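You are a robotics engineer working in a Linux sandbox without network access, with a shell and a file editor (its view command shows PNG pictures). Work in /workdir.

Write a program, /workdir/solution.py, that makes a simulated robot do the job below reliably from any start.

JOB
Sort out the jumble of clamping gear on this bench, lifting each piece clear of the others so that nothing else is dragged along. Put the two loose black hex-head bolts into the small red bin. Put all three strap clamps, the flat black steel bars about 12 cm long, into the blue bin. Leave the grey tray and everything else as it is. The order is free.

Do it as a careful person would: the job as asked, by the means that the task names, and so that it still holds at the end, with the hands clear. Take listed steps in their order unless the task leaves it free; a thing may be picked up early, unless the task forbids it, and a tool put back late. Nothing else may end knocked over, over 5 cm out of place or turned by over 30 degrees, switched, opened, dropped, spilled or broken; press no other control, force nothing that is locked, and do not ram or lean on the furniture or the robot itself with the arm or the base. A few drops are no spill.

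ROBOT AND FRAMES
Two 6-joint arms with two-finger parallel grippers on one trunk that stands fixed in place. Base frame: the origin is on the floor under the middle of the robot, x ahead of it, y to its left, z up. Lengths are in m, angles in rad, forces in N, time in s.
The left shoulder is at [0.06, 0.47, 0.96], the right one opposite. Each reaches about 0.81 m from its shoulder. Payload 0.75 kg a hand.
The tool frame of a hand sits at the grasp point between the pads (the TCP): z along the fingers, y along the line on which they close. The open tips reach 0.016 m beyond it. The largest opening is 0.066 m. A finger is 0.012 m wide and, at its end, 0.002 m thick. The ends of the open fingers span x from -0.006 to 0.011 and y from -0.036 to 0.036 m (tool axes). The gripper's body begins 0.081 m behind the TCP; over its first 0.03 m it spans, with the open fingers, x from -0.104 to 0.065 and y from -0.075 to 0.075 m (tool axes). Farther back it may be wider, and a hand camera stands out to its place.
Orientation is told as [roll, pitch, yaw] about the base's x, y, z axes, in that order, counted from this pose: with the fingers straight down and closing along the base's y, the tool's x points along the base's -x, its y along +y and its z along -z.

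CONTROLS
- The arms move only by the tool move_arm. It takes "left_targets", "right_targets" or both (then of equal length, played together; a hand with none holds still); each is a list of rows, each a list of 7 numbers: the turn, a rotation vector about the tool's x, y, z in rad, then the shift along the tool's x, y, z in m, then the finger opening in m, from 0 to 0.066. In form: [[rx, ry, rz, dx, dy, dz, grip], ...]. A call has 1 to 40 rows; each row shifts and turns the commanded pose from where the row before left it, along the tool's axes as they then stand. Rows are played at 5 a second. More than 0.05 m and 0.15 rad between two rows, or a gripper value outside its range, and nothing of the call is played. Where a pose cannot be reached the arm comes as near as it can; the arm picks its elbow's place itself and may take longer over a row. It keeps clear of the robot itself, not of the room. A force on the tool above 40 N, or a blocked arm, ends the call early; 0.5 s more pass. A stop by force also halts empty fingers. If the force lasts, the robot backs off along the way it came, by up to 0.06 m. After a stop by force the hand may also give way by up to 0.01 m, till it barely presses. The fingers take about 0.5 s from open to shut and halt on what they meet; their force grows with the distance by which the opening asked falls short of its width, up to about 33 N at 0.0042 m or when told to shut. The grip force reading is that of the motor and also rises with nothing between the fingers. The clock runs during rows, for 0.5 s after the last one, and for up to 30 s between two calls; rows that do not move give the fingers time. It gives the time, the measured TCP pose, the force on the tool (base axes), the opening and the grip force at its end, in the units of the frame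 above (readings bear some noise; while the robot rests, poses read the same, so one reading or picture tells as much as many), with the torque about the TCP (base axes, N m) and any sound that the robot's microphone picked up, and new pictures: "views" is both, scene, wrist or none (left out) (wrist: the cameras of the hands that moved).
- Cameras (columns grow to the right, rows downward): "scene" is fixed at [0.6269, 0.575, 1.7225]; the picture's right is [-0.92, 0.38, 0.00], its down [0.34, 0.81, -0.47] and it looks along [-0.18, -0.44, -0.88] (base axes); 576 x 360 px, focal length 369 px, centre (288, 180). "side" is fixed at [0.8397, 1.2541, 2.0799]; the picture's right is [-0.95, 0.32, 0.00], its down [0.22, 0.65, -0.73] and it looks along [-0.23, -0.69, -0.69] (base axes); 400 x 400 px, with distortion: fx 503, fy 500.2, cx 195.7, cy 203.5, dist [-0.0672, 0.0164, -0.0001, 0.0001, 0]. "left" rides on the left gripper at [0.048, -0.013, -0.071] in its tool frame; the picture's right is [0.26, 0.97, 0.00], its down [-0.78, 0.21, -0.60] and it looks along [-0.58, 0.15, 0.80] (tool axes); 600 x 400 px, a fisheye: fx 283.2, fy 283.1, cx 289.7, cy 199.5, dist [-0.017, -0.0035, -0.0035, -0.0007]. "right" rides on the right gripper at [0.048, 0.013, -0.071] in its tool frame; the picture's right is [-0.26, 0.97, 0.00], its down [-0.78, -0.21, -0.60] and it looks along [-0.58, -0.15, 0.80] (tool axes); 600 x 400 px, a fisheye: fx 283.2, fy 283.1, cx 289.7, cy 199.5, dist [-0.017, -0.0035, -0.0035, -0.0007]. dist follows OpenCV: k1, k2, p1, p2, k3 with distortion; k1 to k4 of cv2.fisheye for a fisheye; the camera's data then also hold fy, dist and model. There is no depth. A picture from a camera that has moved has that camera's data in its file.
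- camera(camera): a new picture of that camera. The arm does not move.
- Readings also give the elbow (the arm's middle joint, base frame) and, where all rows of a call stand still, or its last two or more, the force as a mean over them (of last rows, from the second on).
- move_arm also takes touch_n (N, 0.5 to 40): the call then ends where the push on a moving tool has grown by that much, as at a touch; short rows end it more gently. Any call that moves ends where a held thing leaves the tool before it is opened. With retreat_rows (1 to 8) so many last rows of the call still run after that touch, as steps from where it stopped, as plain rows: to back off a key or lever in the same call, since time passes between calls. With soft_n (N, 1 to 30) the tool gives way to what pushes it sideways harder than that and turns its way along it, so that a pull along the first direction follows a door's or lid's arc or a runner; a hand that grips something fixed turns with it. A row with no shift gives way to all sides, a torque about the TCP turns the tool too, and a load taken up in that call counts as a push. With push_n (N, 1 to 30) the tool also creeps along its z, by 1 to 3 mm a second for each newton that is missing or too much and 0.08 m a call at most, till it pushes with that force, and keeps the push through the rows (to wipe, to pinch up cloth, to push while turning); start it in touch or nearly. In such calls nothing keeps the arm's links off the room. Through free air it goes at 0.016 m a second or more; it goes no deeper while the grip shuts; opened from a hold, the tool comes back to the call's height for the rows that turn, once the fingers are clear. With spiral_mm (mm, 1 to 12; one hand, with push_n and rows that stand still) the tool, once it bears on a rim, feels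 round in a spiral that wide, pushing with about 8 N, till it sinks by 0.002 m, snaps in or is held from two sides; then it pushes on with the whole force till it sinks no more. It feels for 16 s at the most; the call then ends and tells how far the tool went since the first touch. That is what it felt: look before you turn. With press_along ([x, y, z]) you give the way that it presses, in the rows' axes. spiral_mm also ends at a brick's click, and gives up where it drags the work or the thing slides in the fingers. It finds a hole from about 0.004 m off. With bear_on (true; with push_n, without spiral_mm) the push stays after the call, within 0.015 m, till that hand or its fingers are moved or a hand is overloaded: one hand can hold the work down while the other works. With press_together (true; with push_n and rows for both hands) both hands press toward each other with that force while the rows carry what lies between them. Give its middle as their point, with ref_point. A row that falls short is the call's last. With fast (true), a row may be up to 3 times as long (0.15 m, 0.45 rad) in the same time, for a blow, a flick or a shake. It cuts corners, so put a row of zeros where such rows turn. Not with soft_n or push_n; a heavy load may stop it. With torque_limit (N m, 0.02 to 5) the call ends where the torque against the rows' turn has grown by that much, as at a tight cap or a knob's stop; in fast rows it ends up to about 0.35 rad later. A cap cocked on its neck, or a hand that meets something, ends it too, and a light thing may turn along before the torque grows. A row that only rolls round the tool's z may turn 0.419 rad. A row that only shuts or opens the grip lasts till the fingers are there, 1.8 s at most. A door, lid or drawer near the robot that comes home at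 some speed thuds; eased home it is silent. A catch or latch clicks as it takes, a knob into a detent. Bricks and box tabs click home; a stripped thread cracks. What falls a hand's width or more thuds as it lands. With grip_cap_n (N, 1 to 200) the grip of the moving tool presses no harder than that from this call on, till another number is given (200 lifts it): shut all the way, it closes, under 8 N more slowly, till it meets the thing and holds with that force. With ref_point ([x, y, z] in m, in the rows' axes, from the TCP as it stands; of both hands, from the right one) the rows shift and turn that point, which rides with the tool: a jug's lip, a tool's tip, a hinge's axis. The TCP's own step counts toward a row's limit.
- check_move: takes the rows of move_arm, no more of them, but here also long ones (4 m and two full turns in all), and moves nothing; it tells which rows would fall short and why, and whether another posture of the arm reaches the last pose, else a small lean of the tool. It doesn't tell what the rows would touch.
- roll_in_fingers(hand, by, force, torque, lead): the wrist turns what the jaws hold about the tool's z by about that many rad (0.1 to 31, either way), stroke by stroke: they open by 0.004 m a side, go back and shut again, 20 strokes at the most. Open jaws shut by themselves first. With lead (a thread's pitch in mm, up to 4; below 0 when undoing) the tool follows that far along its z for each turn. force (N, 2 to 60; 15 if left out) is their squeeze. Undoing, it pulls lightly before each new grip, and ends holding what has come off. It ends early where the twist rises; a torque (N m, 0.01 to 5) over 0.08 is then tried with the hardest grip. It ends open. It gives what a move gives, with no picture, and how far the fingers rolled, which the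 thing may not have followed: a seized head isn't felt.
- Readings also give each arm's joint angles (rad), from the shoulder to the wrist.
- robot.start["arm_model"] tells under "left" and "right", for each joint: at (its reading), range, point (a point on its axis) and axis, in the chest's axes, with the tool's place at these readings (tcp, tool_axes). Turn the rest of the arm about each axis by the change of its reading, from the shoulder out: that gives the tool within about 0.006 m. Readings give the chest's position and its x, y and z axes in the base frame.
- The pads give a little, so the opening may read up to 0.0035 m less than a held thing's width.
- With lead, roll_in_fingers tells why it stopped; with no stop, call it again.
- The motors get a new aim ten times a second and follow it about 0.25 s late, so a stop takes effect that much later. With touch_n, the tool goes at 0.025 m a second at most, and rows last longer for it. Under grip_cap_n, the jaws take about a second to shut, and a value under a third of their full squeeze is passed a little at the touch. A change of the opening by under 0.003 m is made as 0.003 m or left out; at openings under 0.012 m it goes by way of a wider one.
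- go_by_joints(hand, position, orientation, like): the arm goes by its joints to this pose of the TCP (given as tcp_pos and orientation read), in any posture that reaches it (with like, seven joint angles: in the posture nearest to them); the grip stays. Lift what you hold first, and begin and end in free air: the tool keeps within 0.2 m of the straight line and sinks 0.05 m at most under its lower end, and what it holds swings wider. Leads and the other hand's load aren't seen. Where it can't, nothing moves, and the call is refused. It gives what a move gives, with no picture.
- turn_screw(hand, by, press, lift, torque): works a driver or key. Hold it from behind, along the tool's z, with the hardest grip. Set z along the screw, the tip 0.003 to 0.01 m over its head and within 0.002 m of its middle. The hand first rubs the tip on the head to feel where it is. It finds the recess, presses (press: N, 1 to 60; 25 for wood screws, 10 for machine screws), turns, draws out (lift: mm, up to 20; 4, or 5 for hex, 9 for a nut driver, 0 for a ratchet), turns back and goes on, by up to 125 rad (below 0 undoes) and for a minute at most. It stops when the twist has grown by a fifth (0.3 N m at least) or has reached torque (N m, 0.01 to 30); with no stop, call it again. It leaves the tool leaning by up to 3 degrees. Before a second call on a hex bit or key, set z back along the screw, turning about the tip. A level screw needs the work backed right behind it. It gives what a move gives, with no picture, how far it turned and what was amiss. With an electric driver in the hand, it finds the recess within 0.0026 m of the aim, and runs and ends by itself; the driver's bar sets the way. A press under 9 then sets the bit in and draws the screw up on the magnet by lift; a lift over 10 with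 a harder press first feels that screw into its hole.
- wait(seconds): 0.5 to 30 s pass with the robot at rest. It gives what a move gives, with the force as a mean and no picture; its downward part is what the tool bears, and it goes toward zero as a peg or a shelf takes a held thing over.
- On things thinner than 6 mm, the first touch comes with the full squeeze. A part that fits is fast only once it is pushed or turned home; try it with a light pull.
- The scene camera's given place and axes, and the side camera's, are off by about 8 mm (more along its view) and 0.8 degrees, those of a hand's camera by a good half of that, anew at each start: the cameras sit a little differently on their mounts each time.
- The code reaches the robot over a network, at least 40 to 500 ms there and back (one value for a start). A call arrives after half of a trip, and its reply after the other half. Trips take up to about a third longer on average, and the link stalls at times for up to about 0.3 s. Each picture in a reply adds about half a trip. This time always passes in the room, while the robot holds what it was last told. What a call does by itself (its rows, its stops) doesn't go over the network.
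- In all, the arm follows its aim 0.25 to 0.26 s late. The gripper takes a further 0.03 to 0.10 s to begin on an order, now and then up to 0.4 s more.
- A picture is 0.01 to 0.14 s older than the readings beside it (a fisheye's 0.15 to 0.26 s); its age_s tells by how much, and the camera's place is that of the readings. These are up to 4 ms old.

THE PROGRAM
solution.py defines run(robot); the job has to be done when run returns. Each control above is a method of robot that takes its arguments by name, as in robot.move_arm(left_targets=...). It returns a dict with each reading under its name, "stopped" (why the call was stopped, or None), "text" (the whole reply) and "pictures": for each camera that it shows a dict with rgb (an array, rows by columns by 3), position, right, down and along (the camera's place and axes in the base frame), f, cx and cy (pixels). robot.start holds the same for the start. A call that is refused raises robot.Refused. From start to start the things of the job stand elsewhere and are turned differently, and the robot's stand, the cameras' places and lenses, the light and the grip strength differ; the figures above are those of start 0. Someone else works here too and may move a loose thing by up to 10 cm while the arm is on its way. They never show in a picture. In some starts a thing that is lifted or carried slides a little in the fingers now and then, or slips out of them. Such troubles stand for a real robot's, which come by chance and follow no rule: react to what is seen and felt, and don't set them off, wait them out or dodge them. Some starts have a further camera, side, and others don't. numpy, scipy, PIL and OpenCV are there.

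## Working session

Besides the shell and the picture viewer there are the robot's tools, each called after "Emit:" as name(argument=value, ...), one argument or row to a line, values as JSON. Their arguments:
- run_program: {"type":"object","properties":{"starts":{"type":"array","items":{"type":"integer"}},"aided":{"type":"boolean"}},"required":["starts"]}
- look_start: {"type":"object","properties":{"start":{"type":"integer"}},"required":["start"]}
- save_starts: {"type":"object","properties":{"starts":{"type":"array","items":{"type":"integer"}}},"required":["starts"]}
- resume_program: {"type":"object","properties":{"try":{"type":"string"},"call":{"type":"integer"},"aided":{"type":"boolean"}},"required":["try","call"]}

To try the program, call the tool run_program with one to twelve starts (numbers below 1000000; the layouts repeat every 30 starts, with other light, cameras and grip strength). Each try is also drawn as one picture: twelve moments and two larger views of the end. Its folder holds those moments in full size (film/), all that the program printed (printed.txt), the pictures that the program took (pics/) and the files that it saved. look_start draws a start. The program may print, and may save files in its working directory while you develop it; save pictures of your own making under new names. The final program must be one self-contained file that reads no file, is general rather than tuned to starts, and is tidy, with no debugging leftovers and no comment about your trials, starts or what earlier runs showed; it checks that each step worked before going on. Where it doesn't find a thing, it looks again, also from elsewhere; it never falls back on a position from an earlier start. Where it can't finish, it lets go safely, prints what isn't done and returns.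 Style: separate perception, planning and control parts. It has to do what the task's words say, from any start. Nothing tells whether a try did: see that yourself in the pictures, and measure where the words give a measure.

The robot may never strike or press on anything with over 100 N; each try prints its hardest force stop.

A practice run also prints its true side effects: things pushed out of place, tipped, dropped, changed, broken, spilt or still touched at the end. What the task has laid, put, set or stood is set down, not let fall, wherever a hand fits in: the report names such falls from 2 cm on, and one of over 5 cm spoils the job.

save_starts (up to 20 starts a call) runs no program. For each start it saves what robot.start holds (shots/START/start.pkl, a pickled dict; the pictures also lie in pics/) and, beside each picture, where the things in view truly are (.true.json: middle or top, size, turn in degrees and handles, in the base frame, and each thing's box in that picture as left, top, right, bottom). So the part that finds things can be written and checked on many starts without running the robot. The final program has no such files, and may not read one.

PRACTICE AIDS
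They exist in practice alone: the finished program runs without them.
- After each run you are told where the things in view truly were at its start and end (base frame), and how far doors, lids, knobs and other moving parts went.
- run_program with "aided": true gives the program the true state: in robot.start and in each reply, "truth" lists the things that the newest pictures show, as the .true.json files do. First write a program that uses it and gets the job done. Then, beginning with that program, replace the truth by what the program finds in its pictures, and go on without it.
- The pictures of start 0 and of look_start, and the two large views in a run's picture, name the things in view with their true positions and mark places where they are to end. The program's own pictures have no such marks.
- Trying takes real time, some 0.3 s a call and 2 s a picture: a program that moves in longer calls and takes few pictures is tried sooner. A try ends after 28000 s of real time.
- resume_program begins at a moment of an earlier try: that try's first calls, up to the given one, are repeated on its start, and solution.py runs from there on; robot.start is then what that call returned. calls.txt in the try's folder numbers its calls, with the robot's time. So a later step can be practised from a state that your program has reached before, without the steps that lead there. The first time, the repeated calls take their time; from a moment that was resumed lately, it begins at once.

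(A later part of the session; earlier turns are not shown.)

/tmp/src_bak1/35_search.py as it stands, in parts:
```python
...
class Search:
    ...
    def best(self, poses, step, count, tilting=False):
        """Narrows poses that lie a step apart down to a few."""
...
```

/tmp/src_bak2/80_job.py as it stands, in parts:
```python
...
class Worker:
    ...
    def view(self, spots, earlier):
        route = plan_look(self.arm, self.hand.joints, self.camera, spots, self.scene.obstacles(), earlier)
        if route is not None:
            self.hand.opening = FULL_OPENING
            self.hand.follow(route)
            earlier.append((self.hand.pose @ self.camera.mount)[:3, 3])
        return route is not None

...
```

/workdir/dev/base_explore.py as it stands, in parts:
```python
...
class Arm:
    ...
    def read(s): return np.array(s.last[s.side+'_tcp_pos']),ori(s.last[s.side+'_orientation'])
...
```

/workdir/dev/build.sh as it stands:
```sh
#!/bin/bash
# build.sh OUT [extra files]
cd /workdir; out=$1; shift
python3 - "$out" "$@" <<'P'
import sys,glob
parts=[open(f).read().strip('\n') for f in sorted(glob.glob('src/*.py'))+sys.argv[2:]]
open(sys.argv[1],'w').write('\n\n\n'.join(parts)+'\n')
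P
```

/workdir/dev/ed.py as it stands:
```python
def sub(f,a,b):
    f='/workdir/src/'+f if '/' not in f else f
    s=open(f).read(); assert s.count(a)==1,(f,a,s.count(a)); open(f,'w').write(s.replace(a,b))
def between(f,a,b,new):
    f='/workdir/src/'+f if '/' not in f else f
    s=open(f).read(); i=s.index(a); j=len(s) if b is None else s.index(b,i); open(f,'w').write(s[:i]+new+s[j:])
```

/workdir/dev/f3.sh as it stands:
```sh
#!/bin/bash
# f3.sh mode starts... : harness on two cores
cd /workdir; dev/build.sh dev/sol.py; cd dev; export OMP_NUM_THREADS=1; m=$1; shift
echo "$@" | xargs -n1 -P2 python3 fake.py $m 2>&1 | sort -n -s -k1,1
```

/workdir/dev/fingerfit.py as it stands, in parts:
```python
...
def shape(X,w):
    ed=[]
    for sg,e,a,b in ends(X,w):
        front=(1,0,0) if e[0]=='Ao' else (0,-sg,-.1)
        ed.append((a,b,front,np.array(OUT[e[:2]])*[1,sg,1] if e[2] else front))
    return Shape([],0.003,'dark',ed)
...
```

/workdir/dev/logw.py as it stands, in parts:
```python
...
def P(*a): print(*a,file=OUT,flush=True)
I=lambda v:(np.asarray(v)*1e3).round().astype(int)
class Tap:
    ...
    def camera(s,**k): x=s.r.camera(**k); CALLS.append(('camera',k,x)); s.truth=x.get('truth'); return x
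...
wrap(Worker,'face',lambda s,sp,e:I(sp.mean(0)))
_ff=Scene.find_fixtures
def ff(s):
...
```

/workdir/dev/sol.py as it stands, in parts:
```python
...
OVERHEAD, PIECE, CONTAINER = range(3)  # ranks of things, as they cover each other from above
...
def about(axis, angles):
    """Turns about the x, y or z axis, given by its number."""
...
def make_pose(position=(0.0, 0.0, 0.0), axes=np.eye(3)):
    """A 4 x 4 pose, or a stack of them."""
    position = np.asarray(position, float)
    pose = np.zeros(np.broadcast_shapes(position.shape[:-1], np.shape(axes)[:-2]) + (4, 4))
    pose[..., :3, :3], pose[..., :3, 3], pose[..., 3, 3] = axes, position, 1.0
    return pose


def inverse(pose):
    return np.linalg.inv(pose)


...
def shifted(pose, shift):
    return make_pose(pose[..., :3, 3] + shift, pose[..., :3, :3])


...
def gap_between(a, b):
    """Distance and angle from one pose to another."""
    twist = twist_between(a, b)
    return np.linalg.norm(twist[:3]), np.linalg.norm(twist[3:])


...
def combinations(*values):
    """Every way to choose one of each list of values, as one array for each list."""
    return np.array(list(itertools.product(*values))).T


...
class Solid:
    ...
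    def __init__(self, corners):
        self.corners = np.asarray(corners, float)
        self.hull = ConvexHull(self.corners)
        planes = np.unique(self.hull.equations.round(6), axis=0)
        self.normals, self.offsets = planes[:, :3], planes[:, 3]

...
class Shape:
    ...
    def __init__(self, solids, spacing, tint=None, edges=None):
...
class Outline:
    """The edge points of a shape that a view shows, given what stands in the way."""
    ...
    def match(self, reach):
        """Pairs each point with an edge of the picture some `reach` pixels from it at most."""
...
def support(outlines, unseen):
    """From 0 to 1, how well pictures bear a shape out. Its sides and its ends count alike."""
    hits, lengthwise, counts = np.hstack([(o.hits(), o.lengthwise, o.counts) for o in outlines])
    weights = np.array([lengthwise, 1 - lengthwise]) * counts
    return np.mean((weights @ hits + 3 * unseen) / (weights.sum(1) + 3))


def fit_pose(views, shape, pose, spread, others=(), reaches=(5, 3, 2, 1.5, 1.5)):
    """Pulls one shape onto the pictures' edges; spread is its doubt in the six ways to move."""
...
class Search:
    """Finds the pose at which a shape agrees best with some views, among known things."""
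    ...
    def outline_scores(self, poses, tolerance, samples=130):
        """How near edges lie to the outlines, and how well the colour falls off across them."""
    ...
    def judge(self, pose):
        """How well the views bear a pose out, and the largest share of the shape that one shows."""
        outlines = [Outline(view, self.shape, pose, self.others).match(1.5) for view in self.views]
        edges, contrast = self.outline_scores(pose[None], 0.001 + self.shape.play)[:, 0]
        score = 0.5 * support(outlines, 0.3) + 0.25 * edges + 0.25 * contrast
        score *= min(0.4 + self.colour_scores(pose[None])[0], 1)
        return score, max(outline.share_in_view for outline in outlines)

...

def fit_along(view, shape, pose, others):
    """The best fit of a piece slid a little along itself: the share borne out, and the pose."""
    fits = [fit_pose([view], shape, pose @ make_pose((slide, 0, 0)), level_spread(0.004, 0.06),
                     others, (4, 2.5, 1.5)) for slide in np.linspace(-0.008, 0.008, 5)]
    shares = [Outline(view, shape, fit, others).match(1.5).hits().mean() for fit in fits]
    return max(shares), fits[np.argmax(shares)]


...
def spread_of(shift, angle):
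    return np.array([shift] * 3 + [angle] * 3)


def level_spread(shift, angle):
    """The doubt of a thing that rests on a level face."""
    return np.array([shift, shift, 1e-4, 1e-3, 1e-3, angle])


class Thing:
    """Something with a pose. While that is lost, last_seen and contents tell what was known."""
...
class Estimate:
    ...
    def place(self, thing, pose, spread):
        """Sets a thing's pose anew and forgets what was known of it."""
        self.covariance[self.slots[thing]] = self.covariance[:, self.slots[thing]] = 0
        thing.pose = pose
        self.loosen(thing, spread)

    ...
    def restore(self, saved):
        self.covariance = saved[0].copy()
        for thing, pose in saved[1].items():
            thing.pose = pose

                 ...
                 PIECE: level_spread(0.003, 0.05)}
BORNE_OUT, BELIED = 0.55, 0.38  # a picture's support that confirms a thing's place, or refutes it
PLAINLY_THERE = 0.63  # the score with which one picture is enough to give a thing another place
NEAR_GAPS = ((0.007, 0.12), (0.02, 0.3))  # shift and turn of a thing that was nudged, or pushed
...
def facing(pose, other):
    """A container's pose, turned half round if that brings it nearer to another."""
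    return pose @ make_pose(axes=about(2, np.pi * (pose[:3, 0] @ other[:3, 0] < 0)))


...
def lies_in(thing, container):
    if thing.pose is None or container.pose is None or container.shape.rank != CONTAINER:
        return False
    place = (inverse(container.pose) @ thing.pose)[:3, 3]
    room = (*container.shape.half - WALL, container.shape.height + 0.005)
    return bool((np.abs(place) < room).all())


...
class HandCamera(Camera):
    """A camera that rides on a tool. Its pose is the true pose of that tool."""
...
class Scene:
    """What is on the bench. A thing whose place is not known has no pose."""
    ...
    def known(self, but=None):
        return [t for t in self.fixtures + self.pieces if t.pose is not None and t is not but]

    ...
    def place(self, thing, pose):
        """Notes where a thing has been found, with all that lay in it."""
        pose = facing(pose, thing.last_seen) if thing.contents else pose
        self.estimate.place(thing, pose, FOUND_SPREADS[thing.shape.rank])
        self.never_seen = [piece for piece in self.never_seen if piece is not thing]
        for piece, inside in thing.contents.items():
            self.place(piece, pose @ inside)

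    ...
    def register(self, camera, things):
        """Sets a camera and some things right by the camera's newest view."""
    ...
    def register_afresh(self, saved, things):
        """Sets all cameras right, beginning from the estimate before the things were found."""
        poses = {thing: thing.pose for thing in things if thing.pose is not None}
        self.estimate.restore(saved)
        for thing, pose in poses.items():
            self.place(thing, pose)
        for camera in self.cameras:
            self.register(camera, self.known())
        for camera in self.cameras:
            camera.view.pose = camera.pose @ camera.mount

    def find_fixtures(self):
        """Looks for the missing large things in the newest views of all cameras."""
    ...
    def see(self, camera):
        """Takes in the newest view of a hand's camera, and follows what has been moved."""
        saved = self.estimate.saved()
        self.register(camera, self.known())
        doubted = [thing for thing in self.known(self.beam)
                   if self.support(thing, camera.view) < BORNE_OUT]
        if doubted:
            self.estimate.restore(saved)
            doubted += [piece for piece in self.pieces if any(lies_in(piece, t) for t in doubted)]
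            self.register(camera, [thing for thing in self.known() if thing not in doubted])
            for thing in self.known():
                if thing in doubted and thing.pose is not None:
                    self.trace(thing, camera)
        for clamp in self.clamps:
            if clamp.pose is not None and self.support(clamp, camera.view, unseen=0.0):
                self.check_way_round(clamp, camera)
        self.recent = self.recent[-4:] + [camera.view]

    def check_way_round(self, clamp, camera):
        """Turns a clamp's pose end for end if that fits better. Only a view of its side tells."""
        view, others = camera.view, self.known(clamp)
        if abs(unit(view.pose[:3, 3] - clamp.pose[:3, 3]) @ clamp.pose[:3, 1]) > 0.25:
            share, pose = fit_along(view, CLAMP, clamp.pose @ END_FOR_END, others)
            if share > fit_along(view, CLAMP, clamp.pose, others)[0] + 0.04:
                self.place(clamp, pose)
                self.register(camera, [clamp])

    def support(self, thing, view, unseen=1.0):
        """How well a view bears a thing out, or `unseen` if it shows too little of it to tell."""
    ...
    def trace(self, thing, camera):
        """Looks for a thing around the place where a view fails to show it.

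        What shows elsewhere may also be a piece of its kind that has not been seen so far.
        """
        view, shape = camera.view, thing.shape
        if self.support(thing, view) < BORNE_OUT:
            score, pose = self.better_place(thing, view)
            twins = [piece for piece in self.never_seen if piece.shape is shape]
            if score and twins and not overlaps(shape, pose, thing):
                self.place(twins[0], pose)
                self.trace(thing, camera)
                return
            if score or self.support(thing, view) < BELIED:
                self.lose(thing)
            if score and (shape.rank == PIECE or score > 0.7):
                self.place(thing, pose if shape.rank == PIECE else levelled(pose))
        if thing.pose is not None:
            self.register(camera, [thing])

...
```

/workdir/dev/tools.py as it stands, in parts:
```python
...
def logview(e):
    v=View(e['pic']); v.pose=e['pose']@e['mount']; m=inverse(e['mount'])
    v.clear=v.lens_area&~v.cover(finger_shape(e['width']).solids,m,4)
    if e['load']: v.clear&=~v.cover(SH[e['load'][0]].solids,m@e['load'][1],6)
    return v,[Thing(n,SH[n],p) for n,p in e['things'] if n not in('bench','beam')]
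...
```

```bash
cd /workdir/dev && export OMP_NUM_THREADS=1; cat > z12.py <<'E'
"""z12.py : see() when a container (with its contents) is believed 0 or 5..20 mm from where it is"""
from tools import *
import sol,collections,time
CASES=sum((pickle.load(open('cases%d.pkl'%i,'rb')) for i in(0,1)),[])[::3]
def scene_of(e):
    v,T=logview(e); cam=HandCamera.__new__(HandCamera); Thing.__init__(cam,'cam',pose=e['pose']); cam.view,cam.mount,cam.spread=v,e['mount'],spread_of(.002,.01)
    sc=Scene([cam]); free=sc.fixtures+sc.pieces
    for t in T:
        s=next(x for x in free if x.shape is t.shape); free.remove(s); sc.estimate.place(s,t.pose,level_spread(.002,.002/t.shape.radius))
    sc.never_seen=[]; return sc,cam
rng=np.random.default_rng(0); R=collections.defaultdict(list); t0=time.time()
for n,e in enumerate(CASES):
  for pushed in (0,1)[n%2:]:
    sc,cam=scene_of(e); c=next(t for t in sc.containers if t.name==e['box']); true=inverse(cam.pose)@c.pose
    a=rng.random()*7; d=pushed*rng.uniform(.005,.02)*np.array([np.cos(a),np.sin(a),0])
    if not sc.support(c,cam.view,0): continue
    for t in [p for p in sc.pieces if lies_in(p,c)]+[c]: t.pose=shifted(t.pose,d)
    sc.see(cam)
    R[e['box'][:3],pushed].append(-1 if c.pose is None else 1e3*gap_between(inverse(cam.pose)@c.pose,true)[0])
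for k in sorted(R):
    A=np.array(R[k]); print(k,len(A),'lost',(A<0).sum(),'ok',((A>=0)&(A<4)).sum(),'off',np.sort(A[A>=4]).round().astype(int))
print('%.0fs'%(time.time()-t0))
E
cp -r ../src /tmp/src_a; mkdir -p /tmp/va && cp sol.py /tmp/va/sol.py; cd ..; PYTHONPATH=dev:$PYTHONPATH python3 - <<'E'
from ed import *
sub('src/50_scene.py','''BORNE_OUT, BELIED = 0.55, 0.38  # a picture's support that confirms a thing's place, or refutes it
''','''BORNE_OUT = {CONTAINER: 0.76, PIECE: 0.55}  # a picture's support that confirms a thing's place
BELIED = 0.38  # and that which refutes it
''')
sub('src/50_scene.py','''                   if self.support(thing, camera.view) < BORNE_OUT]''','''                   if self.support(thing, camera.view) < BORNE_OUT[thing.shape.rank]]''')
sub('src/50_scene.py','''        if self.support(thing, view) < BORNE_OUT:''','''        if self.support(thing, view) < BORNE_OUT[shape.rank]:''')
E
dev/build.sh dev/sol.py; cd dev; (PYTHONPATH=.:$PYTHONPATH timeout 560 python3 z12.py > /tmp/za 2>&1 & timeout 560 python3 -c "
import sys; sys.path.insert(0,'/tmp/va'); import sol; exec(open('z12.py').read())" > /tmp/zb 2>&1; wait); echo OLD; cat /tmp/zb; echo NEW; cat /tmp/za
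```

```text
OLD
('blu', 0) 8 lost 0 ok 8 off []
('blu', 1) 23 lost 5 ok 8 off [ 4  5  5  7  7  7  8  8 13 17]
('red', 0) 7 lost 0 ok 7 off []
('red', 1) 10 lost 0 ok 6 off [ 7 10 15 17]
('tra', 0) 57 lost 0 ok 57 off []
('tra', 1) 111 lost 14 ok 58 off [ 4  4  5  5  5  5  5  6  7  7  7  7  7  7  8  8  8  8  8  8  8  9  9 10 10 10 11 11 12 13 14 14 14 14 15 15 18 18 19]
174s
NEW
('blu', 0) 8 lost 0 ok 8 off []
('blu', 1) 23 lost 11 ok 8 off [5 5 8 8]
('red', 0) 7 lost 0 ok 7 off []
('red', 1) 10 lost 0 ok 10 off []
('tra', 0) 57 lost 0 ok 57 off []
('tra', 1) 111 lost 34 ok 54 off [ 4  4  4  5  6  6  7  7  7  7  7  7  8  9  9  9 10 14 14 14 18 19 23]
187s
```

```bash
cd /workdir && export OMP_NUM_THREADS=1; PYTHONPATH=dev:$PYTHONPATH python3 - <<'E'
from ed import *
sub('dev/z12.py','''rng=np.random.default_rng(0); R=''','''_b=Scene.better_place; INFO=[]
_c=Search.candidates
def cand(s,*a,**k):
    f=_c(s,*a,**k)
    if s.shape.rank==CONTAINER: g=k['guesses'][0]; INFO.append('own%.2f '%s.judge(g)[0]+' '.join('%.2f@%d/%d'%(x,1e3*gap_between(facing(p,g),g)[0],1e3*gap_between(inverse(cam.pose)@facing(p,g),true)[0])+'f'*int(p[:3,0]@g[:3,0]<0) for x,p in f[:2]))
    return f
Search.candidates=cand
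Scene.better_place=lambda s,t,v:_b(s,t,v) if t.shape.rank==CONTAINER else (0,None)
CASES=CASES[int(sys.argv[1])::2]
rng=np.random.default_rng(0); R=''')
sub('dev/z12.py','''for k in sorted(R):''','''    x=R[e['box'][:3],pushed][-1]
    if len(sys.argv)>2 and not 0<=x<5: print(e['box'][:3],int(np.linalg.norm(d)*1e3),'->',int(x),c.pose is not None and '%.2f'%sc.support(c,cam.view),INFO[:1])
    INFO.clear()
for k in sorted(R):''')
E
cd dev; (PYTHONPATH=.:$PYTHONPATH python3 z12.py 0 v > /tmp/za 2>&1 & PYTHONPATH=.:$PYTHONPATH python3 z12.py 1 > /tmp/zb 2>&1; wait); cat /tmp/za /tmp/zb
```

```text
tra 19 -> 13 0.62 ['own0.11 0.23@77/70f']
tra 14 -> 14 0.67 ['own0.34 0.41@58/44 0.41@6/8']
tra 19 -> -1 False ['own0.15 0.44@18/13 0.41@52/50']
tra 14 -> 7 0.79 []
tra 15 -> -1 False ['own0.13 0.39@26/27 0.39@25/27']
tra 14 -> -1 False ['own0.41 0.58@16/5 0.58@12/11']
tra 16 -> 8 0.86 ['own0.26 0.41@18/10 0.37@127/143']
tra 15 -> 13 0.67 ['own0.21 0.42@58/70 0.27@78/64']
tra 18 -> -1 False ['own0.20 0.64@20/2 0.55@20/12']
tra 19 -> 19 0.67 ['own0.20 0.37@155/166']
tra 19 -> -1 False ['own0.14 0.50@65/61f 0.50@52/46']
tra 17 -> -1 False ['own0.37 0.64@19/6 0.59@35/48']
tra 13 -> -1 False ['own0.26 0.66@20/8 0.52@29/17']
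tra 14 -> 11 1.00 []
tra 13 -> -1 False ['own0.21 0.50@39/53 0.50@36/50f']
tra 17 -> 7 0.74 ['own0.29 0.54@16/3 0.54@43/33']
tra 15 -> 7 0.55 []
tra 17 -> 12 0.50 ['own0.21 0.43@45/36f']
tra 19 -> -1 False ['own0.11 0.68@30/12 0.61@16/7']
tra 19 -> -1 False ['own0.38 0.66@17/6 0.59@26/10']
tra 15 -> 7 0.81 ['own0.28 0.53@34/23 0.49@33/27']
tra 12 -> 8 0.61 ['own0.24 0.47@56/43 0.43@2/11']
tra 16 -> 22 0.42 ['own0.21 ']
tra 7 -> 5 0.79 []
tra 16 -> -1 False ['own0.13 0.51@23/35 0.38@33/46']
tra 15 -> -1 False ['own0.24 0.67@20/8 0.66@14/6']
tra 10 -> 8 0.81 ['own0.36 0.57@49/48 0.55@50/49f']
blu 16 -> -1 False ['own0.22 0.66@16/0f 0.60@15/3']
('blu', 0) 4 lost 0 ok 4 off []
('blu', 1) 8 lost 1 ok 7 off []
('red', 0) 5 lost 0 ok 5 off []
('red', 1) 7 lost 0 ok 7 off []
('tra', 0) 28 lost 0 ok 28 off []
('tra', 1) 57 lost 12 ok 29 off [ 5  5  7  7  8  8  9  9  9 12 12 13 14 15 19 23]
60s
('blu', 0) 6 lost 0 ok 6 off []
('blu', 1) 15 lost 4 ok 10 off [6]
('red', 0) 1 lost 0 ok 1 off []
('red', 1) 3 lost 0 ok 3 off []
('tra', 0) 29 lost 0 ok 29 off []
('tra', 1) 54 lost 15 ok 24 off [ 4  5  5  5  6  7  7  9 10 10 10 11 12 15 16]
61s
```

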